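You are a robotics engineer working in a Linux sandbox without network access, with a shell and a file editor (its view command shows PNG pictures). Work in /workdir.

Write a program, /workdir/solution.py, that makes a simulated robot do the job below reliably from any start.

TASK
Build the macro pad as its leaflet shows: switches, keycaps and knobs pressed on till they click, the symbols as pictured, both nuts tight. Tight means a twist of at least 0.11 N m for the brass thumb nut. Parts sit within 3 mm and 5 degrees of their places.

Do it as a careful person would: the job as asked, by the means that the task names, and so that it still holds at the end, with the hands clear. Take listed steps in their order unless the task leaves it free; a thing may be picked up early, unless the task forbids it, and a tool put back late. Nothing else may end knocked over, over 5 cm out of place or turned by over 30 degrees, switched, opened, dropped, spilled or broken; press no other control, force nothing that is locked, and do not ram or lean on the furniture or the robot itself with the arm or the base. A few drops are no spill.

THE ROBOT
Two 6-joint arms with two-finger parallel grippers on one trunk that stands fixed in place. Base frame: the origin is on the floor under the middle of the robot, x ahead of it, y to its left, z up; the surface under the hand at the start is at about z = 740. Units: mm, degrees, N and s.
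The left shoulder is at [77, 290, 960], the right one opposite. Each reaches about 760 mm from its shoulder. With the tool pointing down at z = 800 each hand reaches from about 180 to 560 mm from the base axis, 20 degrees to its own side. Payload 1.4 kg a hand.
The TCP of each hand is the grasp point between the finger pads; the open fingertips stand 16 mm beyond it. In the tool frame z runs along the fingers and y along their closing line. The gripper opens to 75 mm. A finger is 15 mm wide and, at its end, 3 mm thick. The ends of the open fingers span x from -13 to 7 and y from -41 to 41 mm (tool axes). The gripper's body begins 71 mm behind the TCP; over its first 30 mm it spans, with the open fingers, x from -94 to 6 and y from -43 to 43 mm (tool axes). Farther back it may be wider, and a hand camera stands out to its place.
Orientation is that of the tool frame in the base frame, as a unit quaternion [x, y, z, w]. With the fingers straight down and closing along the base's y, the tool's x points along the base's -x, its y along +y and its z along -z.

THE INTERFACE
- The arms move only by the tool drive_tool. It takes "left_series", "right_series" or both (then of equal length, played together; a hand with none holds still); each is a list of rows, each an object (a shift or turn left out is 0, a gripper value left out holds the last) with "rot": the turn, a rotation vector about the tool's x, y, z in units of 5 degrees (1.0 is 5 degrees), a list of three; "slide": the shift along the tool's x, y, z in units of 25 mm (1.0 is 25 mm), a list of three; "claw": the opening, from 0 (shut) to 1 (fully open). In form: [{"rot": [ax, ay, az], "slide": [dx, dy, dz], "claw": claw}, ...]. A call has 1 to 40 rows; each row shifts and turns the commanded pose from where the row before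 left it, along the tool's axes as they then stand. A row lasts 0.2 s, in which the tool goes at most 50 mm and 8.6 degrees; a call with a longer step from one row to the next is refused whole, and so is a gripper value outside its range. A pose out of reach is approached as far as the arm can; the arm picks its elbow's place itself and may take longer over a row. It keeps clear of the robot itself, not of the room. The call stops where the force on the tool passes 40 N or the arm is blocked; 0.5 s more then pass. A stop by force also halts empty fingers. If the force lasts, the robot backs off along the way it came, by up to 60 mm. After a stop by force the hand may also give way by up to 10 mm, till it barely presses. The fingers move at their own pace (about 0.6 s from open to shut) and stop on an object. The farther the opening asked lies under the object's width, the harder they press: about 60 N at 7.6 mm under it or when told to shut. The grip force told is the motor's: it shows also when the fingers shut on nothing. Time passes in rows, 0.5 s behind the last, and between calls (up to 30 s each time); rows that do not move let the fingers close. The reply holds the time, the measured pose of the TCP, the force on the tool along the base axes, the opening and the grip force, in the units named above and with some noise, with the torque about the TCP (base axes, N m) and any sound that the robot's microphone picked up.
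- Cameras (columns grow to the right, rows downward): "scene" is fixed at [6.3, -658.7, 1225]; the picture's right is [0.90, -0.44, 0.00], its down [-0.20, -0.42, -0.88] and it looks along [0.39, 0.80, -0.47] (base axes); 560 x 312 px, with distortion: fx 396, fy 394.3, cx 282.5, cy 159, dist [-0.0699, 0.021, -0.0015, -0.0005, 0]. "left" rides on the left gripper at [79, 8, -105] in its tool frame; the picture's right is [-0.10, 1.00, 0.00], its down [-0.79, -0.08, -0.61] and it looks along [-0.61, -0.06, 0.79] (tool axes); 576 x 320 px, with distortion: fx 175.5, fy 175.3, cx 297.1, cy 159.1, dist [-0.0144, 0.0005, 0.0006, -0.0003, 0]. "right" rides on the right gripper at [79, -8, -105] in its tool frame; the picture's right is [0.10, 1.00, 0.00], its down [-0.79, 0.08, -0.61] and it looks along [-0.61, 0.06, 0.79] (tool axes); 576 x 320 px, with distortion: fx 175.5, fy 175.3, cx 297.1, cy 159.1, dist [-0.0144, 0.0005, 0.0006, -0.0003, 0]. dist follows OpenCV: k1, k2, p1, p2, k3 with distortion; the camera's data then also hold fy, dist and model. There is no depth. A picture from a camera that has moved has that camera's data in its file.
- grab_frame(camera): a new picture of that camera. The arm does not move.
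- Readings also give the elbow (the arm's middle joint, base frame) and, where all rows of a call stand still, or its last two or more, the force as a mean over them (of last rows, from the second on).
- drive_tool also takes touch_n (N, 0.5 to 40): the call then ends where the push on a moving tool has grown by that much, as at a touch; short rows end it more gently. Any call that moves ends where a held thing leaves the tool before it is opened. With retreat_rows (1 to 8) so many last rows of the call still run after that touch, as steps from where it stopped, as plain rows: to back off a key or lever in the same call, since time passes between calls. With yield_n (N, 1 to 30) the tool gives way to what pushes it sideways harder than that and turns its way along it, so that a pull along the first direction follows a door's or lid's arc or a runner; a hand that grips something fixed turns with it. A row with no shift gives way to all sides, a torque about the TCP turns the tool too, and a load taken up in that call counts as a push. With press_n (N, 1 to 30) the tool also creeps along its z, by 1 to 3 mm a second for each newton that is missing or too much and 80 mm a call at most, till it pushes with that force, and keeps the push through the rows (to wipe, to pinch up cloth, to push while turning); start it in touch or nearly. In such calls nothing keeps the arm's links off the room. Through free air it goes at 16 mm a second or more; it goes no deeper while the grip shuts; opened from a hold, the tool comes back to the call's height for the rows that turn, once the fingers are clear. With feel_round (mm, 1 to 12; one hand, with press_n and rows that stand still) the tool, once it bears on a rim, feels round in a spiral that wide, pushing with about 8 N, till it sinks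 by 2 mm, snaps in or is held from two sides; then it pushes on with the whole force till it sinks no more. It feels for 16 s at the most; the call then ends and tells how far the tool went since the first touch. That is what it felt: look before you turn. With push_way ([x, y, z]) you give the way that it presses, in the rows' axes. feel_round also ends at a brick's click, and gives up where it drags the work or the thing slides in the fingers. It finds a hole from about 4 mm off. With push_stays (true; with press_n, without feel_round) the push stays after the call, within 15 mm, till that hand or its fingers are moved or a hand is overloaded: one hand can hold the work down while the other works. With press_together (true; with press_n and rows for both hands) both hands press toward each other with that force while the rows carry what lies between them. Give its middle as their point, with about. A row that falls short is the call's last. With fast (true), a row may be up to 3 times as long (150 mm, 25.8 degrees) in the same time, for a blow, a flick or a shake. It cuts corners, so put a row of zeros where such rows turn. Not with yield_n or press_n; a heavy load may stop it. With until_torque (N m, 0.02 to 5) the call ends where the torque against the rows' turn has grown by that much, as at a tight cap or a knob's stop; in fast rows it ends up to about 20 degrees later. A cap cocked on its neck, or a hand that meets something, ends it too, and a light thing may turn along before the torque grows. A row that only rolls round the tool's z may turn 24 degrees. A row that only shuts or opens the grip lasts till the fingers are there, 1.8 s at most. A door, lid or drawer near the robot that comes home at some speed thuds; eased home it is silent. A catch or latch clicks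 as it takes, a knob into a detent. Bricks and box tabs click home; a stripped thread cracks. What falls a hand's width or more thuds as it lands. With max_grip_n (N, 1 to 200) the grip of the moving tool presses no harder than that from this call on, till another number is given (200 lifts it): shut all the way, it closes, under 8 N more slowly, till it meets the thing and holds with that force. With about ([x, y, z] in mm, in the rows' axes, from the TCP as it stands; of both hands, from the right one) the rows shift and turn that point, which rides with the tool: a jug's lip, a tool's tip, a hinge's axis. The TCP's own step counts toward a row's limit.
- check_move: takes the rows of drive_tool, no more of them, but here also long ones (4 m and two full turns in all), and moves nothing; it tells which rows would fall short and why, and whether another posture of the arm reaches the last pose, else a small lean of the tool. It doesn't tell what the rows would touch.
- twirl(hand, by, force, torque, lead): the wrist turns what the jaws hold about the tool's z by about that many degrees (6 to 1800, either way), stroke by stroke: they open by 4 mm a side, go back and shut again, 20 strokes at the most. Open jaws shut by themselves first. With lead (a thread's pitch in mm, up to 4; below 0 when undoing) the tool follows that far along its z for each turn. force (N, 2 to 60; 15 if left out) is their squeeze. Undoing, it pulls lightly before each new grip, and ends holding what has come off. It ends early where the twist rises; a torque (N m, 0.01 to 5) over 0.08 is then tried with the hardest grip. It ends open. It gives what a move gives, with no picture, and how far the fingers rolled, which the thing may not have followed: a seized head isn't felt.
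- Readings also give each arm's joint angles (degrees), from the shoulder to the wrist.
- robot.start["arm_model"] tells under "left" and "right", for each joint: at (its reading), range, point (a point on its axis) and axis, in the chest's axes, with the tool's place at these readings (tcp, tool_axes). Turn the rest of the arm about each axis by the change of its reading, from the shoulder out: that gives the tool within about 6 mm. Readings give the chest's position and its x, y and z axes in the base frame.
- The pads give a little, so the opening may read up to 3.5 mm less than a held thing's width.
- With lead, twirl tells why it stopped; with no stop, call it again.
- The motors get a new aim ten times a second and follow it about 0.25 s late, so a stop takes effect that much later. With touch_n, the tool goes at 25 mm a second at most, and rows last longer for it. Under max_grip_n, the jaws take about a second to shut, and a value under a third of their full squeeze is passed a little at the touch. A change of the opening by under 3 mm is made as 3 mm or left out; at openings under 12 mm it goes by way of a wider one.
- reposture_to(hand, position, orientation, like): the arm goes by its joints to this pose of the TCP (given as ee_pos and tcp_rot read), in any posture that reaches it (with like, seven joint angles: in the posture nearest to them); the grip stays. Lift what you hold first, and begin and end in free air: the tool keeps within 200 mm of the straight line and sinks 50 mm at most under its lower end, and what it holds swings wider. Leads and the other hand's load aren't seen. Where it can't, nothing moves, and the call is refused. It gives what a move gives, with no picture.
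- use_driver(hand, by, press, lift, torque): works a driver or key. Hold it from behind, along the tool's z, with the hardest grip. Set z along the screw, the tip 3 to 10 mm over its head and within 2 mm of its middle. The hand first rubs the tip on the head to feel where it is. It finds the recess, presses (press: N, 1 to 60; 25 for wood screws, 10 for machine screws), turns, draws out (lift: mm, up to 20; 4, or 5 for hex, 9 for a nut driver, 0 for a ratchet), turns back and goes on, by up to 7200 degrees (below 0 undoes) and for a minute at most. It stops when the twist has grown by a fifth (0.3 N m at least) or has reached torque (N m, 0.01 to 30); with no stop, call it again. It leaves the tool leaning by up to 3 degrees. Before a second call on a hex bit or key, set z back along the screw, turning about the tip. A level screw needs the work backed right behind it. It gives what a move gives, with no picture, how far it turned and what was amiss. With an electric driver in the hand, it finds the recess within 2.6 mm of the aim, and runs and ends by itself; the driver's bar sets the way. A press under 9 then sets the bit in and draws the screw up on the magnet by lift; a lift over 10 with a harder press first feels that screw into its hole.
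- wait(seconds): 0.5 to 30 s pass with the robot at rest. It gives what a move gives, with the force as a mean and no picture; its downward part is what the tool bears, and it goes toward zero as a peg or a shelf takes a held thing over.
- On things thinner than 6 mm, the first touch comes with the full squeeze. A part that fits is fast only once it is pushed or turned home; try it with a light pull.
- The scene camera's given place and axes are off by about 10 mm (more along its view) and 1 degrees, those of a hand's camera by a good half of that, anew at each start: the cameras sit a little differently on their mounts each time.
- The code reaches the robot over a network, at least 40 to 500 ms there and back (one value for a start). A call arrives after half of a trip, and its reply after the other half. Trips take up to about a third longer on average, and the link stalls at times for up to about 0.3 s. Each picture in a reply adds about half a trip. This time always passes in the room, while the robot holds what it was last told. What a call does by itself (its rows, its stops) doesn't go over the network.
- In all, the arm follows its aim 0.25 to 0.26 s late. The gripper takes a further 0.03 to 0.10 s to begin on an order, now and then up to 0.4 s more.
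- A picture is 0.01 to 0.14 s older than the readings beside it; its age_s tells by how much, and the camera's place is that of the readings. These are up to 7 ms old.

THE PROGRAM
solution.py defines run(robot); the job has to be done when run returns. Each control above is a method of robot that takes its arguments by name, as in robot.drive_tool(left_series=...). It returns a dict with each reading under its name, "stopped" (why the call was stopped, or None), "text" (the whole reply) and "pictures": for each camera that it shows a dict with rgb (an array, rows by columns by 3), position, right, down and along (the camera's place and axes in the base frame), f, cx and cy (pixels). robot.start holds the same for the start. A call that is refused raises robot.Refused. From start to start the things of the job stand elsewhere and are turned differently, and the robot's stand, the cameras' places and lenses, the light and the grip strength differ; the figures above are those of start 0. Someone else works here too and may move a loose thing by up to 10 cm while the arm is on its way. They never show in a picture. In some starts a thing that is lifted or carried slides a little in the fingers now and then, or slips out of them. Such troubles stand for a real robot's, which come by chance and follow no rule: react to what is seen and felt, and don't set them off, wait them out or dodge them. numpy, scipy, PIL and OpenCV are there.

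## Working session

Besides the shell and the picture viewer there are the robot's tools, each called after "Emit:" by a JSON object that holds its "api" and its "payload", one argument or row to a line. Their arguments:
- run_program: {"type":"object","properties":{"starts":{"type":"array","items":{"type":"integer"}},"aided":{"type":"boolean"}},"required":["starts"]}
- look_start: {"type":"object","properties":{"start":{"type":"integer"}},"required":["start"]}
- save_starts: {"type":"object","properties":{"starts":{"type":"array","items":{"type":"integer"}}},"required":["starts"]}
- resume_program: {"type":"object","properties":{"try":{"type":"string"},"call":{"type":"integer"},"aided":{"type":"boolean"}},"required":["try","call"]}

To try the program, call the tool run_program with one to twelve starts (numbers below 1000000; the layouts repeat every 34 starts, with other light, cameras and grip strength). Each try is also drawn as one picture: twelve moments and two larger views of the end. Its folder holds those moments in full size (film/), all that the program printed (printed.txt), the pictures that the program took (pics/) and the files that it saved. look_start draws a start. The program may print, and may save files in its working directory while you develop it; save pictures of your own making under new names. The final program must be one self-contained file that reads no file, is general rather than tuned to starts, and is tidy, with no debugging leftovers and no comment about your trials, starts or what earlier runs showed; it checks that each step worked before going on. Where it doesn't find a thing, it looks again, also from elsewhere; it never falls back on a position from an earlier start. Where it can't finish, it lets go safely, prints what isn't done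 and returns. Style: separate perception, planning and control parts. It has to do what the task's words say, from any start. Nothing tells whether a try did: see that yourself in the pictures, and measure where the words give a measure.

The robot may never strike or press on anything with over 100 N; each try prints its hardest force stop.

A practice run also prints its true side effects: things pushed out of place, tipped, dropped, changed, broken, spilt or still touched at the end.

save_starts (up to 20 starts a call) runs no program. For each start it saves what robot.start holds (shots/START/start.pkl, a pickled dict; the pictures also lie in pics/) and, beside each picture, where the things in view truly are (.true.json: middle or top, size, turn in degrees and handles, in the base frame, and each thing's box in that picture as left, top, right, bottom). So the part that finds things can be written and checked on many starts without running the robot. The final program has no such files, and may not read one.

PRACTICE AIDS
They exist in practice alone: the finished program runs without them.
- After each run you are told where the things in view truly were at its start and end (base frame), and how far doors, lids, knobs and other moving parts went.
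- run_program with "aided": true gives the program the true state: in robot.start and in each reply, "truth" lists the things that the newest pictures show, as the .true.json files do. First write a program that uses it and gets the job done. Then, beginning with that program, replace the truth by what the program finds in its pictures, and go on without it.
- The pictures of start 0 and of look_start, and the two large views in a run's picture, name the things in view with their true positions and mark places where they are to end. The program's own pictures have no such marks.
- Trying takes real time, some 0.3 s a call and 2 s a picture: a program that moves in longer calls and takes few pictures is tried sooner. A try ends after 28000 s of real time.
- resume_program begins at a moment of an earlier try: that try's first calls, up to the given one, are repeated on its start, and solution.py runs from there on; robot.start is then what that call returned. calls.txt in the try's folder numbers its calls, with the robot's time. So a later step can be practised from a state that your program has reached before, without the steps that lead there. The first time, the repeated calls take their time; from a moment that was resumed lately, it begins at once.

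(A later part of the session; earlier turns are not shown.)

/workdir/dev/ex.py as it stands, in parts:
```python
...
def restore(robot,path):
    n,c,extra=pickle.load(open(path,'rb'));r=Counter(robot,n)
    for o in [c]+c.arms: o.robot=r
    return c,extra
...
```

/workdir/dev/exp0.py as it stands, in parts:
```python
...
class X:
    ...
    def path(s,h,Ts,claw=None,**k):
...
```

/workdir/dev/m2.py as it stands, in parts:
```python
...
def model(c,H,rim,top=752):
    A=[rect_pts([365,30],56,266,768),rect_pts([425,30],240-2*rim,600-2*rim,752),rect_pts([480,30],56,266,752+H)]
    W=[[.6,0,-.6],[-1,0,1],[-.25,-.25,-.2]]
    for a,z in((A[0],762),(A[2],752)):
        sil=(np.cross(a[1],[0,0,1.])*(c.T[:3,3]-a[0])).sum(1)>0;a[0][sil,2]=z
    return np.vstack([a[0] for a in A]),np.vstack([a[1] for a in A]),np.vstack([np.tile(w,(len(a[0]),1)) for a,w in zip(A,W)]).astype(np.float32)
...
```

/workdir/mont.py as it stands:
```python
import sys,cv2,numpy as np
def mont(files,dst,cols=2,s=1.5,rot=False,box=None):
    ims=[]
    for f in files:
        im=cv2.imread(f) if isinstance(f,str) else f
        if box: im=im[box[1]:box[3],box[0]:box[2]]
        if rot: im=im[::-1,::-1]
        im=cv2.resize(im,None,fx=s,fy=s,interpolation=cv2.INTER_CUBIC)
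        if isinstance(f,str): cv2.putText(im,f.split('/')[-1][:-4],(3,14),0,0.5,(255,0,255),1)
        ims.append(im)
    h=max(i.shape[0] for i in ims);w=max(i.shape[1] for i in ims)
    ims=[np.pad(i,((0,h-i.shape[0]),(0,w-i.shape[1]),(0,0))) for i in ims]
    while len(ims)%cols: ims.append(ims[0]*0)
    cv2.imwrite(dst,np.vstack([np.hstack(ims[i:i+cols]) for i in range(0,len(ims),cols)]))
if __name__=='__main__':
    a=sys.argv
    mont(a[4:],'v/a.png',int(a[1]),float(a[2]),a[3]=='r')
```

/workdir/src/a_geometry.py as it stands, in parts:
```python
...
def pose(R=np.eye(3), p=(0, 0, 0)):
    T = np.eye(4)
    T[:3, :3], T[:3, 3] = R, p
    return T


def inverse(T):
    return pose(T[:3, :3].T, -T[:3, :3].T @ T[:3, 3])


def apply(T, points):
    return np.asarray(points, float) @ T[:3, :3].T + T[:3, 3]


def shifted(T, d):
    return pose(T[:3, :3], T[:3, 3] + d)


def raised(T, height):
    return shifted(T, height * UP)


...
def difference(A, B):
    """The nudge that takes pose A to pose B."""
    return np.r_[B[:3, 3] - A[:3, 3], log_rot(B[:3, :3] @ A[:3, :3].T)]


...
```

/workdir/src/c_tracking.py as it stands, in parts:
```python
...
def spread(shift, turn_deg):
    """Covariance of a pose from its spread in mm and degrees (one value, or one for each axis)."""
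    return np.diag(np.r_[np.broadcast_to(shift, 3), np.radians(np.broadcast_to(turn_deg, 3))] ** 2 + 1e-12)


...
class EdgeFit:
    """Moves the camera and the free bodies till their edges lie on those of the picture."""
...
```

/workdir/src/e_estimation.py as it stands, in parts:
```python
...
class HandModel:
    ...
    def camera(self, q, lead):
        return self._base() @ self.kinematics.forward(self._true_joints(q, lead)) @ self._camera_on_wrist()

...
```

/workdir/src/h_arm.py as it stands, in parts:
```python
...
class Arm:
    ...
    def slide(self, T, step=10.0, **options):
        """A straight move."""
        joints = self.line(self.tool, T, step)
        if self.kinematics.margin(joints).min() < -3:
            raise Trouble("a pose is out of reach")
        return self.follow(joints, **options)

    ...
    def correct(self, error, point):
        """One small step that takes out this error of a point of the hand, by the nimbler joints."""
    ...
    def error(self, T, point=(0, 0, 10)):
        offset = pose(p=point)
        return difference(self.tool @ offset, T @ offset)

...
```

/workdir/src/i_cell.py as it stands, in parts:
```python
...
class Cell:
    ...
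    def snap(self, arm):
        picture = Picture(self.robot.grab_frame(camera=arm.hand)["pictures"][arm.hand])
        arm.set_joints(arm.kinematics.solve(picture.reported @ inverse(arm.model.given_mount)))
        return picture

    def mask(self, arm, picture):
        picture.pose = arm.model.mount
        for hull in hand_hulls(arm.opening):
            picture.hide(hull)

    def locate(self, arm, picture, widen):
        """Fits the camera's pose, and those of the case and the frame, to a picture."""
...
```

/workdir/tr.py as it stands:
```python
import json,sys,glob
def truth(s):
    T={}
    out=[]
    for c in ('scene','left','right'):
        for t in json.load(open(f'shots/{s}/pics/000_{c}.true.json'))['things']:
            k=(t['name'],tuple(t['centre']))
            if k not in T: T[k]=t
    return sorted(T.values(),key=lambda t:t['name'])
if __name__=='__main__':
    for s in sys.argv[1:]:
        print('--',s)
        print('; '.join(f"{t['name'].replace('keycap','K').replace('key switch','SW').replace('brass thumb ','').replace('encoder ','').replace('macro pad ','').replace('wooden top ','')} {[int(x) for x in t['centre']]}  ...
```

```bash
cd /workdir; cat src/e_estimation.py src/h_arm.py src/i_cell.py
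```

```text
# =============================================================================
# Perception: where a hand truly is
# =============================================================================
class HandModel:
    """Maps joint readings to the true pose of the camera and the tool in the world. A Kalman filter
    learns the errors of the stand, the wrist and the joints from the pictures."""
    STAND, WRIST, OFFSET, GAIN, LEAD, LOCAL = (slice(i, i + 6) for i in range(0, 36, 6))
    MIDDLE = np.radians([15, 40, 80, 60, 90, 0])
    LOCAL_SPREAD = np.radians([0.15, 0.15, 0.2, 0.25, 0.2, 0.3])

    def __init__(self, kinematics, picture):
        self.kinematics = kinematics
        self.given_mount = inverse(kinematics.tool) @ picture.reported
        self.mount, self.mount_covariance = self.given_mount, spread((5, 5, 6), 0.5)
        self.stand = np.eye(4)
        self.x = np.zeros(36)
        self.x[self.LEAD] = (-0.4, 0, 0, 0, 0, 0)
        self.P = np.diag(np.r_[np.diag(spread((8, 8, 3), 0.4)), np.diag(spread(5, 2)),
                               np.radians([1, 1, 1.5, 2, 2, 2]) ** 2, np.full(6, 0.015 ** 2),
                               np.full(6, 0.25 ** 2), self.LOCAL_SPREAD ** 2])

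    def _base(self):
        return nudged(self.stand, self.x[self.STAND])

    def _camera_on_wrist(self):
        return nudged(np.eye(4), self.x[self.WRIST]) @ self.given_mount

    def _shift(self, lead):
        return self.x[self.OFFSET] + self.x[self.LOCAL] + self.x[self.LEAD] * np.clip(lead, -0.012, 0.012)

    def _true_joints(self, q, lead):
        return q + self._shift(lead) + self.x[self.GAIN] * (q - self.MIDDLE)

    def camera(self, q, lead):
        return self._base() @ self.kinematics.forward(self._true_joints(q, lead)) @ self._camera_on_wrist()

    def tool(self, q, lead=0.0):
        return self.camera(q, lead) @ inverse(self.mount)

    def joints(self, T, lead=0.0):
        """The readings at which the tool has the pose T, or each pose of a stack."""
        q = self.kinematics.solve(inverse(self._base()) @ T @ self.mount @ inverse(self._camera_on_wrist()))
        return self.MIDDLE + (q - self._shift(lead) - self.MIDDLE) / (1 + self.x[self.GAIN])

    def jacobian(self, q, lead, point):
        """How a point that rides with the hand moves, in the world, with each joint."""
        base = self._base()
        T, J = self.kinematics.jacobian(self._true_joints(q, lead))
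        R = np.kron(np.eye(2), base[:3, :3])
        return carry(point - apply(base, T[:3, 3])) @ R @ J

    def predict(self, q, lead):
        """The camera's pose, its covariance and its derivative by the filter's state."""
        camera, base = self.camera(q, lead), self._base()
        eye = camera[:3, 3]
        wrist = base @ self.kinematics.forward(self._true_joints(q, lead))
        J = self.jacobian(q, lead, eye)
        H = np.hstack([carry(eye - base[:3, 3]), carry(eye - wrist[:3, 3]) @ np.kron(np.eye(2), wrist[:3, :3]),
                       J, J * (q - self.MIDDLE), J * np.clip(lead, -0.012, 0.012), J])
        return camera, H @ self.P @ H.T, H

    def moved(self, step):
        """What was learned of the last posture fades with the way that the joints go."""
        keep = np.ones(36)
        keep[self.LOCAL] = np.exp(-0.02 - np.linalg.norm(step) / 1.5 - np.abs(step))
        self.x = self.x * keep
        self.P = self.P * np.outer(keep, keep)
        self.P[self.LOCAL, self.LOCAL] += np.diag((1 - keep[self.LOCAL] ** 2) * self.LOCAL_SPREAD ** 2)

    def doubt_stand(self, shift, turn_deg):
        """The board, and with it the world frame, may have moved."""
        H = carry(self._base()[:3, 3])
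        self.P[self.STAND, self.STAND] += H @ spread((shift, shift, 0), (0, 0, turn_deg)) @ H.T

    def learn(self, H, step, before, after):
        """Takes in a fit that moved the camera by `step` and narrowed its covariance."""
        information = np.linalg.inv(after) - np.linalg.inv(before)
        gain = self.P @ H.T @ np.linalg.inv(np.eye(6) + information @ (H @ self.P @ H.T + spread(0.1, 0.03)))
        self.x = self.x + gain @ np.linalg.solve(after, step)
        self.P = self.P - gain @ information @ H @ self.P
        self.P = (self.P + self.P.T) / 2

    def fit_mount(self, picture, opening):
        """Refines the camera's place on the hand from the outline of the empty fingers."""
        picture.pose = self.mount
        wide = self.mount_covariance[2, 2] > 4
        fit = EdgeFit(picture, self.mount_covariance, [Body(finger_edges(opening))]).run(14 if wide else 4)
        if fit.share_found() > 0.55:
            self.mount, self.mount_covariance = picture.pose, fit.block(picture) + spread(0.03, 0.001)
        return fit.share_found() > 0.55


# =============================================================================
# Control: one arm
# =============================================================================
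class Trouble(Exception):
    """A step did not go as planned."""


class Arm:
    """Drives one arm in its joint space, against the joints' friction and softness."""
    STIFFNESS = np.array([80, 80, 80, 10, 10, 10.0])      # N m / rad
    STICKY = np.radians([0.5, 0.25, 0.3, 1.0, 1.0, 1.0])  # how readily each joint is used for a correction
    MOST_LEAD = np.radians([[-1], [1]]) * [1.0, 1.5, 1.5, 2.0, 2.0, 4.0]
    SAFE_Z = 75.0

    def __init__(self, robot, hand):
        self.robot, self.hand = robot, hand
        self.side = 1 if hand == "left" else -1
        self.kinematics = Kinematics(robot.start, hand)
        self.model = HandModel(self.kinematics, Picture(robot.start["pictures"][hand]))
        self.q = self.aim = self.kinematics.zero
        self.command = self.kinematics.tool
        self.band = np.radians([[-0.27, -0.95, -0.9, -0.2, -0.38, -0.33], [0.27, 0.95, 0.3, 0.55, 0.38, 0.33]])
        self.read(robot.start)

    @property
    def lead(self):
        return self.aim - self.q

    @property
    def tool(self):
        return self.model.tool(self.q, self.lead)

    def set_joints(self, q):
        self.model.moved(q - self.q)
        self.q = q

    def read(self, reply):
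        def value(name):
            return reply[f"{self.hand}_{name}"]

        q = np.radians(value("joint angles"))[Kinematics.JOINTS]
        T, J = self.kinematics.jacobian(q)
        error = difference(T, pose(Rotation.from_quat(value("tcp_rot")).as_matrix(), value("ee_pos")))
        weight = np.r_[np.full(3, 15.0), np.full(3, 1000.0)]
        J = J * weight[:, None]
        self.set_joints(q + np.linalg.solve(J.T @ J + 1500 ** 2 * np.eye(6), J.T @ (weight * error)))
        self.opening, self.grip, self.force = value("opening"), value("grip_force"), np.array(value("contact_force"))
        self.reply = reply

    def margin(self, T):
        return self.kinematics.margin(self.model.joints(T))

    def resync(self):
        self.aim, self.command = self.q, self.kinematics.forward(self.q)

    def play(self, aims, opening=None, **options):
        """Commands these joint angles, a row each. Returns why the arm stopped early, if it did."""
        path, command, last = [], self.command, self.aim
        for aim in aims:
            size = difference(command, self.kinematics.forward(aim))
            count = int(max(np.linalg.norm(size[:3]) / 42, np.degrees(np.linalg.norm(size[3:])) / 7.5)) + 1
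            for i in range(1, count + 1):
                q = last + (aim - last) * i / count
                T = self.kinematics.forward(q)
                step = inverse(command) @ T
                row = {"rot": (np.degrees(log_rot(step[:3, :3])) / 5).tolist(), "slide": (step[:3, 3] / 25).tolist()}
                if opening is not None:
                    row["claw"] = float(np.clip(opening / WIDEST, 0, 1))
                path.append((row, q, T))
                command = T
            last = aim
        for i in range(0, len(path), 40):
            part = path[i:i + 40]
            reply = self.robot.drive_tool(**{f"{self.hand}_series": [row for row, _, _ in part]}, **options)
            self.read(reply)
            _, self.aim, self.command = part[-1]
            if reply["stopped"] or "out of reach" in reply["text"]:
                self.resync()
                return reply["stopped"] or "out of reach"
        return None

    def fingers(self, opening, rows=1, **options):
        return self.play([self.aim] * rows, opening, **options)

    def follow(self, joints, opening=None, **options):
        """Goes through these joint angles, aiming ahead of each by as much as friction holds back."""
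        lead, last, aims, run = self.lead, self.q, [], np.zeros(6)
        for q in joints:
            step = q - last
            run = np.where(run * step > 0, run, 0) + step
            lead = np.clip(lead + np.where(np.abs(run) > 0.003, 4 * step, 0), *self.band)
            aims.append(q + lead)
            last = q
        stopped = self.play(aims, opening, **options)
        if not stopped:
            for j in np.flatnonzero(np.abs(run) > 0.04):
                way = int(run[j] > 0)
                self.band[way, j] += 0.15 * np.clip(self.lead[j] - self.band[way, j], -0.01, 0.01)
        return stopped

    def line(self, start, end, step):
        """Joint angles along the straight line between two poses."""
        way = difference(start, end)
        count = int(max(np.linalg.norm(way[:3]), np.degrees(np.linalg.norm(way[3:])) * 4) / step) + 1
        return self.model.joints(np.array([nudged(start, way * (i + 1) / count) for i in range(count)]))

    def within_reach(self, T):
        """The pose, drawn toward the shoulder as far as it takes to reach it."""
        inward = unit((self.model.stand[:3, 3] + self.kinematics.points[0] - T[:3, 3]) * (1, 1, 0))
        poses = np.array([shifted(T, inward * d) for d in range(0, 80, 4)])
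        margins = self.margin(poses)
        return poses[np.argmax(np.minimum(margins, 6))]

    def slide(self, T, step=10.0, **options):
        """A straight move."""
        joints = self.line(self.tool, T, step)
        if self.kinematics.margin(joints).min() < -3:
            raise Trouble("a pose is out of reach")
        return self.follow(joints, **options)

    def travel(self, T, opening=None, height=SAFE_Z):
        """Goes up, across at a safe height and down to the pose."""
        now = self.tool
        first, second = (self.within_reach(raised(P, max(0, height - P[2, 3]))) for P in (now, T))
        joints = list(self.line(now, first, 15))
        start, end = self.model.joints(np.array([first, second]))
        count = int(np.degrees(np.abs(end - start) * (2, 2, 1.5, 1, 1, 1)).max() / 7) + 1
        floor = min(first[2, 3], second[2, 3])
        for i in range(1, count + 1):
            between = self.model.tool(start + (end - start) * i / count)
            lifted = self.within_reach(raised(between, floor - between[2, 3])) if between[2, 3] < floor - 3 else between
            joints.append(self.model.joints(lifted))
        joints += [joints[-1]] + list(self.line(second, T, 10))
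        stopped = self.follow(joints, opening)
        if stopped:
            raise Trouble(f"the {self.hand} arm was stopped: {stopped}")

    def correct(self, error, point):
        """One small step that takes out this error of a point of the hand, by the nimbler joints."""
        weight = np.r_[np.full(3, 1 / 0.4), np.full(3, 1 / np.radians(1.0))]
        J = self.model.jacobian(self.q, self.lead, point) * weight[:, None]
        scale = self.STICKY * max(1.0, np.linalg.norm(error[:3]) / 3, np.degrees(np.linalg.norm(error[3:])))
        step = np.linalg.solve(J.T @ J + np.diag(scale ** -2), J.T @ (weight * error))
        edge_lead = np.where(step > 0, self.band[1], self.band[0])
        wanted = np.clip(np.abs(step) / np.radians(0.15), 0, 1)
        slack = np.maximum((0.5 * edge_lead - self.lead) * np.sign(step), 0) * np.sign(step)
        lead = self.lead + 0.8 * step + wanted ** 2 * slack
        return self.play([self.q + np.clip(lead, *(self.band + self.MOST_LEAD))])

    def settle(self, T, across=0.7, along=1.0, point=(0, 0, 10), tries=12):
        """Corrects till a point of the hand is within these distances, level and in height, of its goal."""
        for attempt in range(tries + 1):
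            error = self.error(T, point)
            if (np.linalg.norm(error[:2]) < across and abs(error[2]) < along
                    and np.linalg.norm(error[3:]) < np.radians(1.5)):
                return True
            if attempt < tries:
                error[2] = np.sign(error[2]) * max(abs(error[2]) - along / 3, 0)
                if self.correct(error, apply(self.tool, point)):
                    break
        return False

    def error(self, T, point=(0, 0, 10)):
        offset = pose(p=point)
        return difference(self.tool @ offset, T @ offset)

    def load(self, force, point, torque=(0, 0, 0)):
        """The change of aim with which the hand pushes with this force (N) and torque (N m) at a point."""
        J = self.model.jacobian(self.q, self.lead, point)
        return J.T @ np.r_[np.asarray(force) / 1000, torque] / self.STIFFNESS


# =============================================================================
# Control: both arms and what is known of the room
# =============================================================================
def planar(shift, turn_deg):
    return spread((shift, shift, 0.01), (0.002, 0.002, turn_deg))


class Cell:
    """Takes pictures and keeps the poses of the hands, the case and the frame up to date."""

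    def __init__(self, robot):
        self.robot = robot
        self.arms = [Arm(robot, hand) for hand in HANDS]
        self.board = Body(board_edges())
        self.case = Body(case_edges(), pose(p=(55, 0, CASE_HEIGHT)), planar(1, 0.4),
                         [box(np.eye(4), (*-PLATE, -CASE_HEIGHT), (*PLATE, 0))])
        self.frame = Body(frame_edges(), pose(p=(-60, 0, RAIL_HEIGHT)), planar(1, 0.4), frame_boxes())

    def other(self, arm):
        return self.arms[1 - self.arms.index(arm)]

    def snap(self, arm):
        picture = Picture(self.robot.grab_frame(camera=arm.hand)["pictures"][arm.hand])
        arm.set_joints(arm.kinematics.solve(picture.reported @ inverse(arm.model.given_mount)))
        return picture

    def mask(self, arm, picture):
        picture.pose = arm.model.mount
        for hull in hand_hulls(arm.opening):
            picture.hide(hull)

    def locate(self, arm, picture, widen):
        """Fits the camera's pose, and those of the case and the frame, to a picture."""
        predicted, covariance, H = arm.model.predict(arm.q, arm.lead)
        covariance = 2 * covariance + spread(0.5 + widen, 0.15 + widen / 4)
        sigma = np.sqrt(np.diag(covariance))
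        reach = np.clip(2.5 * picture.K[0, 0] * (sigma[:3].max() / max(predicted[2, 3], 100) + sigma[3:].max()), 4, 36)
        bodies = [self.board, self.case, self.frame]
        before = [body.pose for body in bodies]
        picture.pose = predicted
        fit = EdgeFit(picture, covariance, bodies).run(reach)
        picture.share = fit.share_found()
        if picture.share < 0.45:
            picture.pose = predicted
            for body, T in zip(bodies, before):
                body.pose = T
            return False
        picture.step = difference(predicted, picture.pose)
        picture.covariance = fit.block(picture)
        arm.model.learn(H, picture.step, covariance, picture.covariance)
        for body in fit.free[1:]:
            body.covariance = fit.block(body) + planar(0.05, 0.02)
        return True

    def look(self, arm):
        picture = self.snap(arm)
        self.mask(arm, picture)
        picture.located = self.locate(arm, picture, 0) or self.locate(arm, picture, 5)
        return picture
```

```bash
cd /workdir; cat dev/lib.py dev/ex.py solution.py; cat dev/mont.py dev/tr.py
```

```text
import glob,pickle,sys,time,json,os
sys.path.insert(0,'/workdir')
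from mont import mont
for _f in sorted(glob.glob('/workdir/src/[a-z]_*.py')): exec(compile(open(_f).read(),_f,'exec'))
np.set_printoptions(suppress=True,precision=2,linewidth=170)
def draw_edges(pic,bodies,s=2):
    im=cv2.resize(pic.rgb[...,::-1].astype(np.uint8),None,fx=s,fy=s,interpolation=cv2.INTER_CUBIC)
    for b in bodies:
        e=b.edges;X=apply(b.pose,e[:,:3]);v=(pic.eye-X)@b.pose[:3,:3]
        k=np.where(e[:,15]==0,(v*e[:,6:9]).sum(1)*(v*e[:,9:12]).sum(1)<0,True)&(pic.local(X)[:,2]>10)
        for (u,v),kind in zip((pic.project(X[k])+.5)*s-.5,e[k,15]):
            if 0<=u<im.shape[1]-1 and 0<=v<im.shape[0]-1: im[int(round(v)),int(round(u))]=(255,0,255) if kind<2 else (0,255,0)
    return im
from lib import *
def begin(robot):
    c=Cell(robot)
    b=np.array([t for t in robot.start['truth'] if 'frame' in t['name']][0]['centre'])+[60,0,-13]
    c.origin=b
    for a in c.arms:
        a.model.stand=pose(p=-b)
        a.model.fit_mount(Picture(robot.start['pictures'][a.hand]),a.opening)
    return c
def park(c,a): a.travel(pose(tool_down(a.side*20),np.array([270,a.side*400,960])-c.origin))
def notes(r): return [l for l in r['text'].split('\n') if not l.startswith(('left_','right_','chest','truth','clock')) and 'joints allow' not in l]
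def deg6(d): return np.r_[d[:3],np.degrees(d[3:])].round(2)
def truth(c,name,r=None):
    r=r or c.robot.grab_frame(camera='scene')
    return [dict(t,p=np.array(t['centre'])-c.origin) for t in r['truth'] if name in t['name']]
def calibrate(c,a):
    for i in range(3):
        a.travel(pose(tool_down(-a.side*30*i,20),[-60,a.side*(100+30*i),150-30*i]))
        p=c.snap(a);a.model.fit_mount(p,a.opening);c.mask(a,p);c.locate(a,p,0)
def ground(p): return 0 if abs(p[0])<120 and abs(p[1])<300 else -12
def align(c,a,T,across=.7,along=.8,n=3,**k):
    for i in range(n):
        a.settle(T,across,along,**k);p=c.look(a)
        if a.settle(T,across*1.2,along*1.2,tries=0,**k): break
    return p
def at(R,tip): return pose(R,np.array(tip,float)-R@[1.5,0,16])
def best_yaw(a,p,yaw,period,lean=0):
    c=[(min(a.margin(raised(at(tool_down(y,lean),p),30)),30)-abs(wrap(y+a.side*30))*.05,y) for y in yaw+np.arange(0,360,period)]
    return max(c)[1]
def save(p,name): cv2.imwrite(name+'.png',p.rgb[...,::-1].astype(np.uint8));pickle.dump((p.rgb.astype(np.uint8),p.K,p.dist,p.pose,p.hidden),open(name+'.pk','wb'))
class Counter:
    def __init__(s,robot,n=0): s.r=robot;s.n=n;s.start=robot.start;s.Refused=robot.Refused
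    def __getattr__(s,k):
        def f(**a): s.n+=1;return getattr(s.r,k)(**a)
        return f
def checkpoint(c,name,extra=None):
    import copyreg
    r=c.robot
    for o in [c]+c.arms: o.robot=None
    pickle.dump((r.n,c,extra),open(name+'.ck','wb'));print('checkpoint',name,r.n)
    for o in [c]+c.arms: o.robot=r
def restore(robot,path):
    n,c,extra=pickle.load(open(path,'rb'));r=Counter(robot,n)
    for o in [c]+c.arms: o.robot=r
    return c,extra
def find(c,a,t):
    return min(truth(c,t['name'],c.robot.grab_frame(camera=a.hand)),key=lambda u:np.linalg.norm(u['p']-t['p']))
def pick(c,a,t,h,force,yaw=None,lean=0,opening=30):
    R0=tool_down(best_yaw(a,t['p'],0,30,lean),lean)
    a.travel(a.within_reach(at(R0,t['p']+[0,0,60])));t=find(c,a,t)
    g=t['foot_top_z'][0]-752;yaw=best_yaw(a,t['p'],t['yaw'],90,lean) if yaw is None else yaw
    T=at(tool_down(yaw,lean),[*t['p'][:2],g+h])
    a.travel(raised(T,22),opening=opening,height=50);align(c,a,raised(T,22),1.5,3,1)
    a.slide(raised(T,3),4);align(c,a,T,.9,.7,2)
    a.fingers(0,2,max_grip_n=force);c.look(a)
    P=pose(rot_z(yaw),[*t['p'][:2],g]);H=inverse(a.tool)@P;H[1,3]=0
    H[:3,:3]=exp_rot(log_rot(H[:3,:3]@(inverse(T)@P)[:3,:3].T)*[0,1,0])@(inverse(T)@P)[:3,:3]
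    o=a.opening;a.slide(raised(a.tool,25),8);print('picked',t['name'],t['p'],'hold',H[:3,3],o,a.opening,notes(a.reply))
    return H
def rep(c,a,H,G,tag,look=False):
    if look: p=c.look(a)
    print('   ',tag,deg6(difference(G,a.tool@H)),'F',a.force,'op',a.opening,notes(a.reply))
    if look: return p
import sys; sys.path.insert(0,'/workdir/dev')
from ex import *
def run(robot):
    robot=Counter(robot);c=begin(robot);a,R=c.arms
    park(c,R);calibrate(c,a)
    S=sorted(truth(c,'switch',robot.start),key=lambda t:t['p'][0])
    for i,(t,off) in enumerate(zip(S,(0,1.2,2.5,0))):
        H=pick(c,a,t,5.7,15)
        G=c.case.pose@pose(rot_z(-90),(0,SOCKETS_Y[i],-5));T=shifted(G@inverse(H),[off,0,0])
        a.travel(raised(T,15));align(c,a,raised(T,15),1,2,1)
        a.slide(raised(T,9),3);save(align(c,a,raised(T,7),.5,1,3),f's{i}_above');rep(c,a,H,G,'above')
        checkpoint(c,f's{i}',(H,G))
        q0=a.aim
        if i==2:
            a.play([a.aim]*10,press_n=20,feel_round=4,push_way=list(-a.tool[2,:3]));print(a.reply['text'][-500:]);a.resync();rep(c,a,H,G,'felt',1)
        else:
            for F in (1,2,3,4,6,8,11,14,18,22,26)[:5 if i==3 else 99]:
                J=a.model.jacobian(a.q,a.lead,G[:3,3]);down=np.linalg.solve(J,[0,0,-min(F*2,6),0,0,0])
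                a.play([q0+down+a.load([0,0,-F],G[:3,3])]);rep(c,a,H,G,F,F in(4,8,26))
            a.play([q0+down+a.load([0,0,-2],G[:3,3])]*2);rep(c,a,H,G,'eased')
        a.fingers(20,2);save(c.look(a),f's{i}_in');a.resync();a.slide(raised(a.tool,35),5);save(c.look(a),f's{i}_after')
        print(find(c,a,dict(t,p=G[:3,3])))cat: dev/mont.py: No such file or directory
cat: dev/tr.py: No such file or directory
```

```bash
cd /workdir; cat mont.py tr.py up.py; ls runs/015_start22 | head -50; cat runs/015_start22/printed.txt | cut -c1-260; python3 tr.py 22
```

```text
import sys,cv2,numpy as np
def mont(files,dst,cols=2,s=1.5,rot=False,box=None):
    ims=[]
    for f in files:
        im=cv2.imread(f) if isinstance(f,str) else f
        if box: im=im[box[1]:box[3],box[0]:box[2]]
        if rot: im=im[::-1,::-1]
        im=cv2.resize(im,None,fx=s,fy=s,interpolation=cv2.INTER_CUBIC)
        if isinstance(f,str): cv2.putText(im,f.split('/')[-1][:-4],(3,14),0,0.5,(255,0,255),1)
        ims.append(im)
    h=max(i.shape[0] for i in ims);w=max(i.shape[1] for i in ims)
    ims=[np.pad(i,((0,h-i.shape[0]),(0,w-i.shape[1]),(0,0))) for i in ims]
    while len(ims)%cols: ims.append(ims[0]*0)
    cv2.imwrite(dst,np.vstack([np.hstack(ims[i:i+cols]) for i in range(0,len(ims),cols)]))
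if __name__=='__main__':
    a=sys.argv
    mont(a[4:],'v/a.png',int(a[1]),float(a[2]),a[3]=='r')
import json,sys,glob
def truth(s):
    T={}
    out=[]
    for c in ('scene','left','right'):
        for t in json.load(open(f'shots/{s}/pics/000_{c}.true.json'))['things']:
            k=(t['name'],tuple(t['centre']))
            if k not in T: T[k]=t
    return sorted(T.values(),key=lambda t:t['name'])
if __name__=='__main__':
    for s in sys.argv[1:]:
        print('--',s)
        print('; '.join(f"{t['name'].replace('keycap','K').replace('key switch','SW').replace('brass thumb ','').replace('encoder ','').replace('macro pad ','').replace('wooden top ','')} {[int(x) for x in t['centre']]} y{int(t['yaw'])}"+(f" T{t['tilt']}" if t['tilt'] else '') for t in truth(s)))
import sys,cv2
def up(src,dst,s=3,box=None):
    im=cv2.imread(src)
    if box: im=im[box[1]:box[3],box[0]:box[2]]
    cv2.imwrite(dst,cv2.resize(im,None,fx=s,fy=s,interpolation=cv2.INTER_CUBIC))
if __name__=='__main__':
    a=sys.argv
    up(a[1],a[2],float(a[3]) if len(a)>3 else 3,[int(x) for x in a[4:8]] if len(a)>4 else None)
calls.txt
film
film.png
pics
printed.txt
s0.ck
s0_above.pk
s0_above.png
s0_after.pk
s0_after.png
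s0_in.pk
s0_in.png
s1.ck
s1_above.pk
s1_above.png
s1_after.pk
s1_after.png
s1_in.pk
s1_in.png
s2.ck
s2_above.pk
s2_above.png
s2_after.pk
s2_after.png
s2_in.pk
s2_in.png
s3.ck
s3_above.pk
s3_above.png
s3_after.pk
s3_after.png
s3_in.pk
s3_in.png
solution.py
picked key switch [-119.  178.    8.] hold [ 2.22  0.   20.8 ] 15.0 15.0 []
    above [ 1.13  2.14  5.97 -0.31  0.04  0.07] F [ 1.7 -0.4  0.4] op 15.0 []
checkpoint s0 56
    1 [-0.45 -0.15  5.55 -0.22 -0.07 -0.12] F [-3.1  2.1  1.6] op 15.0 []
    2 [-0.39  0.4   4.92 -0.17 -0.06 -0.08] F [-6.8  2.7  3.8] op 15.0 []
    3 [-0.56  1.03  4.22 -0.12 -0.05 -0.04] F [-5.5  3.4  5.2] op 15.0 []
    4 [ 1.06  1.86  5.08 -0.14 -0.14 -0.06] F [1.  0.1 6.5] op 15.0 []
    6 [-0.94 -0.46  3.91 -0.03 -0.23 -0.24] F [-4.4  2.1  7.3] op 14.6 []
    8 [ 0.57  1.68  3.97 -0.16 -0.07 -0.1 ] F [-1.6 -0.3  8.2] op 14.6 []
    11 [-0.22  1.27  2.48 -0.13  0.03 -0.04] F [-3.7  2.6 12.9] op 14.6 []
    14 [-2.23 -1.48 -0.26 -0.09  0.18 -0.3 ] F [-1.2  0.1 15. ] op 15.0 []
    18 [-2.66 -1.34 -0.64 -0.11  0.36 -0.28] F [-3.2  2.3 19.3] op 15.0 []
    22 [-2.77 -1.35 -1.45 -0.04  0.69 -0.25] F [-4.3  2.3 22.2] op 15.0 []
    26 [-0.49  1.14  0.85 -0.06  0.71 -0.09] F [-1.7  1.2 26.2] op 15.0 []
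    eased [ 1.62  1.41  4.93  0.3  -0.56 -0.04] F [ 3.4 -2.7  4.1] op 15.0 []
{'name': 'key switch', 'centre': [479.0, 112.0, 777.0], 'size': [16.0, 16.0, 16.0], 'yaw': 90.0, 'tilt': 25, 'foot_top_z': [767.0, 788.0], 'p': array([54., 82., 25.])}
picked key switch [-28. 200.   8.] hold [ 2.32  0.   20.79] 14.7 14.7 []
    above [ 2.15  1.96  7.24  0.14 -0.03  0.05] F [-1.2 -0.8 -1.4] op 14.7 []
checkpoint s1 152
    1 [ 1.54  1.9   4.71  0.2  -0.27  0.13] F [-4.7  1.3 -0.8] op 14.7 []
    2 [ 0.9   1.35  5.2   0.07 -0.1   0.12] F [-0.8  1.4  1.2] op 14.7 []
    3 [ 2.66 -1.17  4.48 -0.25 -0.7  -0.03] F [ 6.  -3.5  0.9] op 14.7 []
    4 [ 3.68  0.62  4.71 -0.4  -0.56  0.13] F [ 3.9 -3.4  3.2] op 14.7 []
    6 [ 2.35 -1.35  4.83 -0.37 -0.68  0.03] F [-1.5  1.   5. ] op 14.7 []
    8 [ 3.44  0.27  4.72 -0.36 -0.58  0.05] F [ 0.7 -0.7  6.7] op 14.7 []
    11 [ 2.2  -1.08  3.82 -0.39 -0.61  0.04] F [ 1.  -1.4  9.1] op 14.9 []
    14 [ 0.75 -1.23  0.52 -0.42 -0.05  0.06] F [-3.9  1.5 11.7] op 14.9 []
    18 [ 0.36 -1.53 -0.55 -0.52  0.15  0.08] F [-1.1 -0.6 17.1] op 14.9 []
    22 [-0.75 -2.64 -0.84 -0.54  0.27 -0.03] F [ 2.8 -1.3 18.4] op 14.9 []
    26 [ 1.72 -0.28  0.53 -0.6   0.22  0.08] F [ 1.6 -0.7 21.9] op 14.9 []
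    eased [ 3.05 -0.27  5.35 -0.32 -0.16  0.13] F [-8.   4.4 -0.3] op 14.9 []
{'name': 'key switch', 'centre': [481.0, 92.0, 778.0], 'size': [16.0, 16.0, 16.0], 'yaw': -180.0, 'tilt': 29, 'foot_top_z': [767.0, 789.0], 'p': array([56., 62., 26.])}
picked key switch [ 12. 206.  12.] hold [ 2.23  0.   22.38] 14.6 14.6 []
    above [ 3.37  2.04  6.88 -0.62 -0.67 -0.34] F [ 4.  -3.  -1.1] op 14.6 []
checkpoint s2 219
, -0.001, 0.001]
right_contact_force: [-0.9, 0.5, 1.6]
right_mean force: [0.37, -0.09, 0.07]
right_wrist_torque: [0.0, 0.02, 0.01]
right_opening: 75.0
right_grip_force: 0.1
right_joint angles: [-25.1, 1.1, 0.0, 106.5, 72.2, 90.1, -5.0]
right_elbow: [82.9, -311.0, 1224.0]
left joints allow a turn about the tool's z of: [50.0, -190.0]
the left tool went since the first touch: [2.2, -1.4, -4.4]
chest position: [-0.2, 0.0, 959.9]
chest axes: [[1.0, 0.0, 0.0002], [0.0, 1.0, 0.0], [-0.0002, 0.0, 1.0]]
    felt [11.97 -3.15  0.3  -3.11 -5.41 -0.45] F [-4.7  0.9 10. ] op 15.0 ['the left tool went since the first touch: [2.2, -1.4, -4.4]']
{'name': 'key switch', 'centre': [481.0, 73.0, 778.0], 'size': [16.0, 16.0, 16.0], 'yaw': 90.0, 'tilt': 27, 'foot_top_z': [767.0, 788.0], 'p': array([56., 43., 26.])}
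picked key switch [ 21. 348.  -4.] hold [-8.53  0.   20.81] 14.9 14.9 []
    above [-7.13 25.48 11.07  5.64  2.46  0.23] F [-1.2  3.6  3. ] op 14.7 []
checkpoint s3 326
    1 [-8.56 24.82 10.21  5.8   2.28  0.22] F [ 6.9 -1.4  5.5] op 14.7 []
    2 [-8.72 24.68  9.9   5.76  2.25  0.24] F [-0.1  3.9  6.6] op 14.7 []
    3 [-8.81 24.71  8.95  5.8   2.19  0.19] F [ 4.5 -1.   8.1] op 14.7 ['heard: snap']
    4 [-7.4  26.28  9.65  5.74  2.27  0.26] F [-1.6  3.8  6.7] op 14.7 []
    6 [-8.36 24.73 10.23  5.74  2.01  0.18] F [ 4.9 -0.4 10.6] op 14.7 []
    eased [-8.36 25.    9.79  5.79  2.09  0.2 ] F [-1.5  4.3  6. ] op 14.7 []
{'name': 'key switch', 'centre': [473.0, 59.0, 775.0], 'size': [16.0, 16.0, 16.0], 'yaw': 93.0, 'tilt': 0, 'foot_top_z': [767.0, 784.0], 'p': array([48., 29., 23.])}
-- 22
blue K [660, -238, 746] y-36; nut [267, 238, 747] y161; nut [341, 316, 759] y-147; knob [293, 66, 748] y105; knob [294, -224, 748] y104; green K [592, 38, 746] y49; SW [588, 254, 748] y-147; SW [306, 208, 760] y151; SW [437, 236, 764] y134; SW [397, 230, 760] y-113; SW [446, 378, 748] y-138; board [425, 30, 751] y-90; red K [267, -276, 746] y30; white K [612, -206, 746] y-179; frame [365, 30, 765] y-90; yellow K [305, -324, 746] y60
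```

View /workdir/start0/pics/000_scene.png

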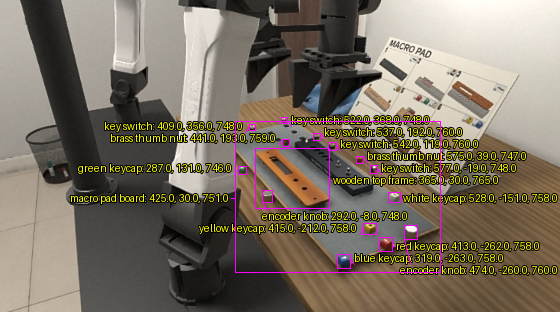

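```bash
cd /workdir; cat > /tmp/m.py <<'E'
import sys; sys.path.insert(0,'/workdir')
from mont import mont
d='runs/015_start22/'
mont([d+f's{i}_{n}.png' for i in range(3) for n in ('above','in','after')],'v/a.png',3,3.0,False,(200,70,400,230))
E
python3 /tmp/m.py
```

```text
(no output)
```

View /workdir/v/a.png

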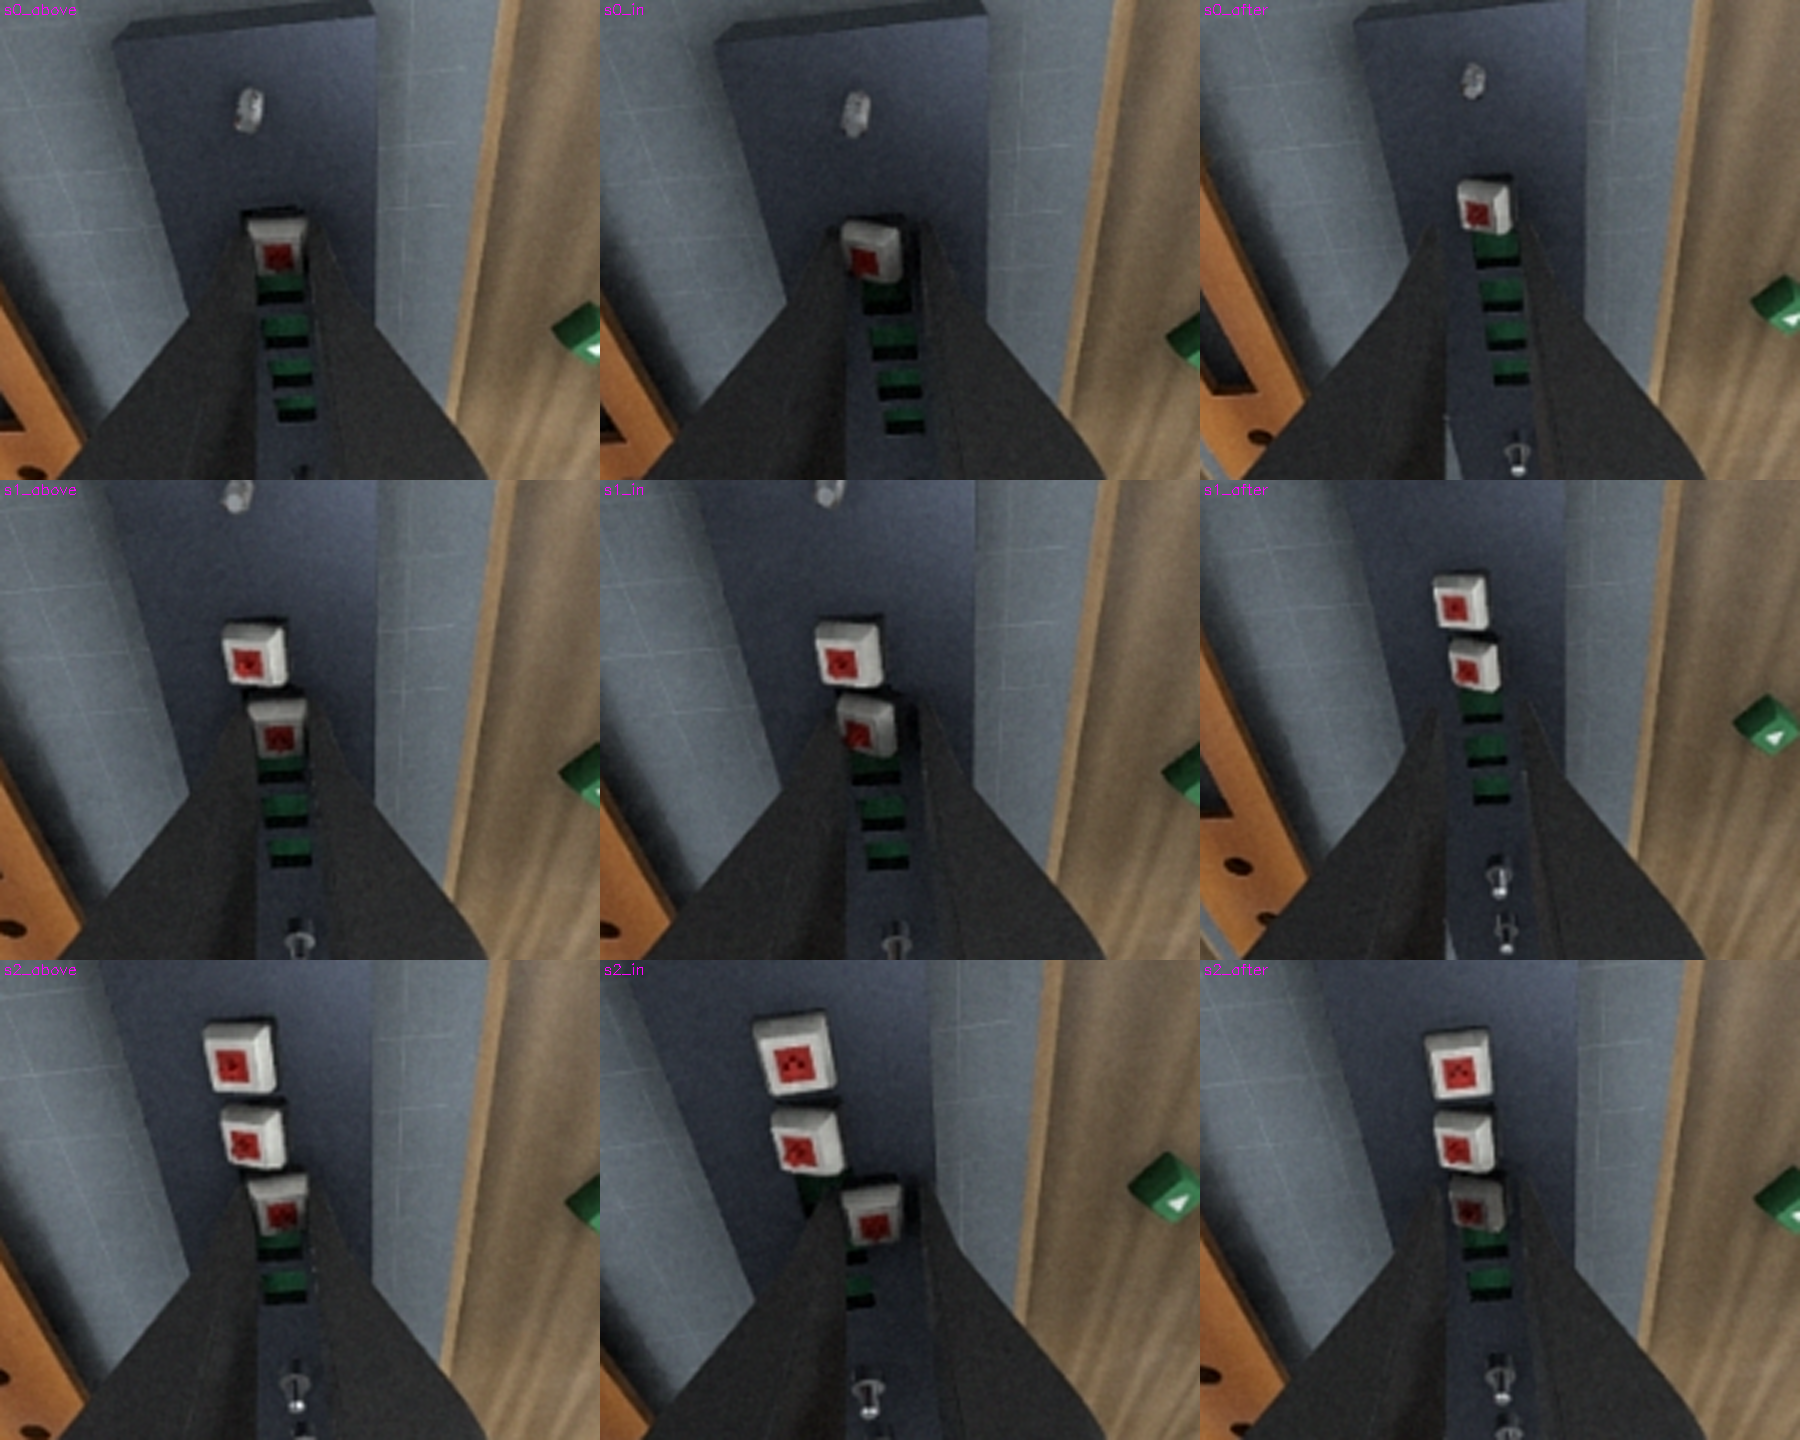

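View /workdir/runs/015_start22/film.png

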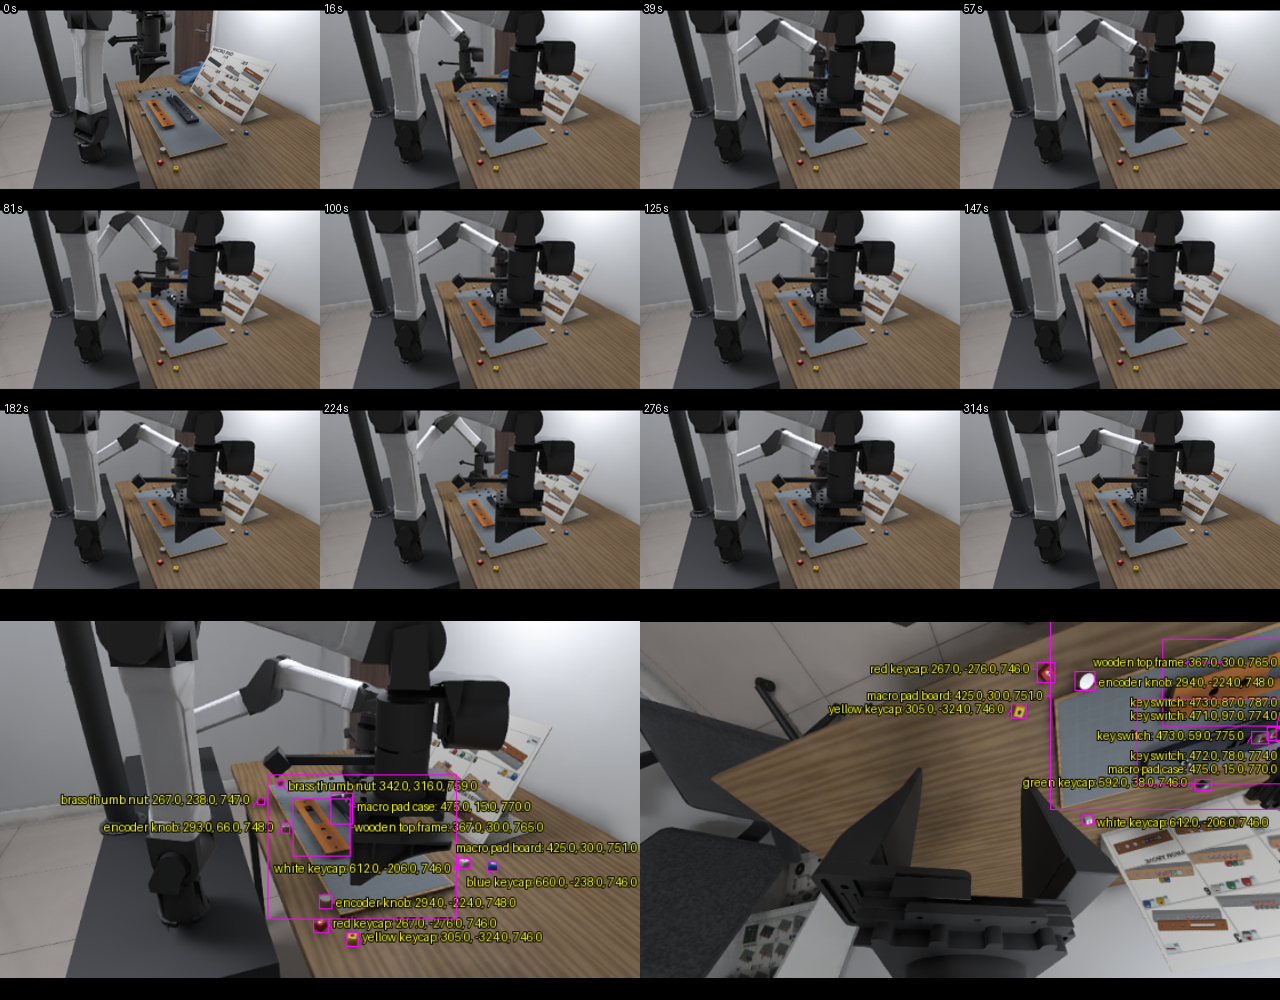

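```bash
cd /workdir; sed -n 25,75p runs/015_start22/calls.txt | cut -c1-220; ls runs/015_start22/pics | head; cat runs/015_start22/pics/$(ls runs/015_start22/pics | grep left.json | sed -n 8p)
```

```text
25 29.3 s drive_tool
26 34.0 s drive_tool
27 34.7 s drive_tool
28 35.5 s drive_tool
29 36.3 s drive_tool
30 37.1 s drive_tool
31 37.2 s grab_frame
32 38.6 s drive_tool
33 39.4 s drive_tool
34 40.1 s drive_tool
35 40.2 s grab_frame
36 41.1 s drive_tool
37 41.9 s drive_tool
38 42.7 s drive_tool
39 43.5 s drive_tool
40 44.3 s drive_tool
41 45.1 s drive_tool
42 45.9 s drive_tool
43 46.0 s grab_frame
44 46.9 s drive_tool
45 47.7 s drive_tool
46 48.5 s drive_tool
47 49.3 s drive_tool
48 50.1 s drive_tool
49 50.9 s drive_tool
50 51.7 s drive_tool
51 52.5 s drive_tool
52 53.3 s drive_tool
53 54.1 s drive_tool
54 54.9 s drive_tool
55 55.7 s drive_tool
56 55.8 s grab_frame
57 56.7 s drive_tool
58 57.5 s drive_tool
59 58.5 s drive_tool
60 59.3 s drive_tool
61 59.4 s grab_frame
62 60.8 s drive_tool
63 61.5 s drive_tool
64 61.6 s grab_frame
65 62.5 s drive_tool
66 63.3 s drive_tool
67 64.1 s drive_tool
68 64.9 s drive_tool
69 65.7 s drive_tool
70 65.8 s grab_frame
71 67.3 s drive_tool
72 68.5 s drive_tool
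73 68.5 s grab_frame
74 70.9 s drive_tool
75 70.9 s grab_frame
000_left.json
000_left.png
000_right.json
000_right.png
000_scene.json
000_scene.png
004_left.json
004_left.png
007_left.json
007_left.png
{"position": [249.3, 257.5, 879.0], "right": [0.6513, 0.7584, 0.0211], "down": [0.5999, -0.5319, 0.5977], "along": [0.4645, -0.3767, -0.8014], "f": 175.5, "cx": 297.1, "cy": 159.1, "fy": 175.3, "dist": [-0.0144, 0.0005, 0.0006, -0.0003, 0], "model": "radial", "age_s": 0.032}
```

```bash
cd /workdir; cat > solution.py <<'E'
import sys; sys.path.insert(0,'/workdir/dev')
from ex import *
def free_fit(c,a,p):
    p.pose=a.model.camera(a.q,a.lead)
    cv,fv=c.case.covariance,c.frame.covariance;c.case.covariance=c.frame.covariance=None
    f=EdgeFit(p,spread(3,1),[c.board,c.case,c.frame]).run(6)
    c.case.covariance,c.frame.covariance=cv,fv
    return p.pose@inverse(a.model.mount)
def run(robot):
    c,(H,G)=restore(robot,'/workdir/runs/015_start22/s0.ck');a=c.arms[0]
    T=raised(G@inverse(H),14);a.slide(T,3)
    rng=np.random.default_rng(0);log=[]
    for k in range(16):
        Tk=shifted(T,rng.uniform(-2,2,3))
        for i in range(5):
            a.correct(a.error(Tk),apply(a.tool,(0,0,10)));qr=a.q;pr=a.tool;F=a.force
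            p=c.snap(a);c.mask(a,p);qs=a.q;ps=a.tool;t=free_fit(c,a,p);c.locate(a,p,0)
            log.append(dict(k=k,goal=Tk,qr=qr,qs=qs,aim=a.aim,pr=pr,ps=ps,t=t,post=a.tool,F=F))
            o=pose(p=(0,0,18));e=lambda X:difference(Tk@o,X@o)[:3]
            print(k,'lead',np.degrees(a.aim-qr),'snap-read',np.degrees(qs-qr),'read',e(pr),'snap',e(ps),'pic',e(t),'post',e(a.tool))
    pickle.dump(log,open('log.pkl','wb'))
E
```

```text
(no output)
```

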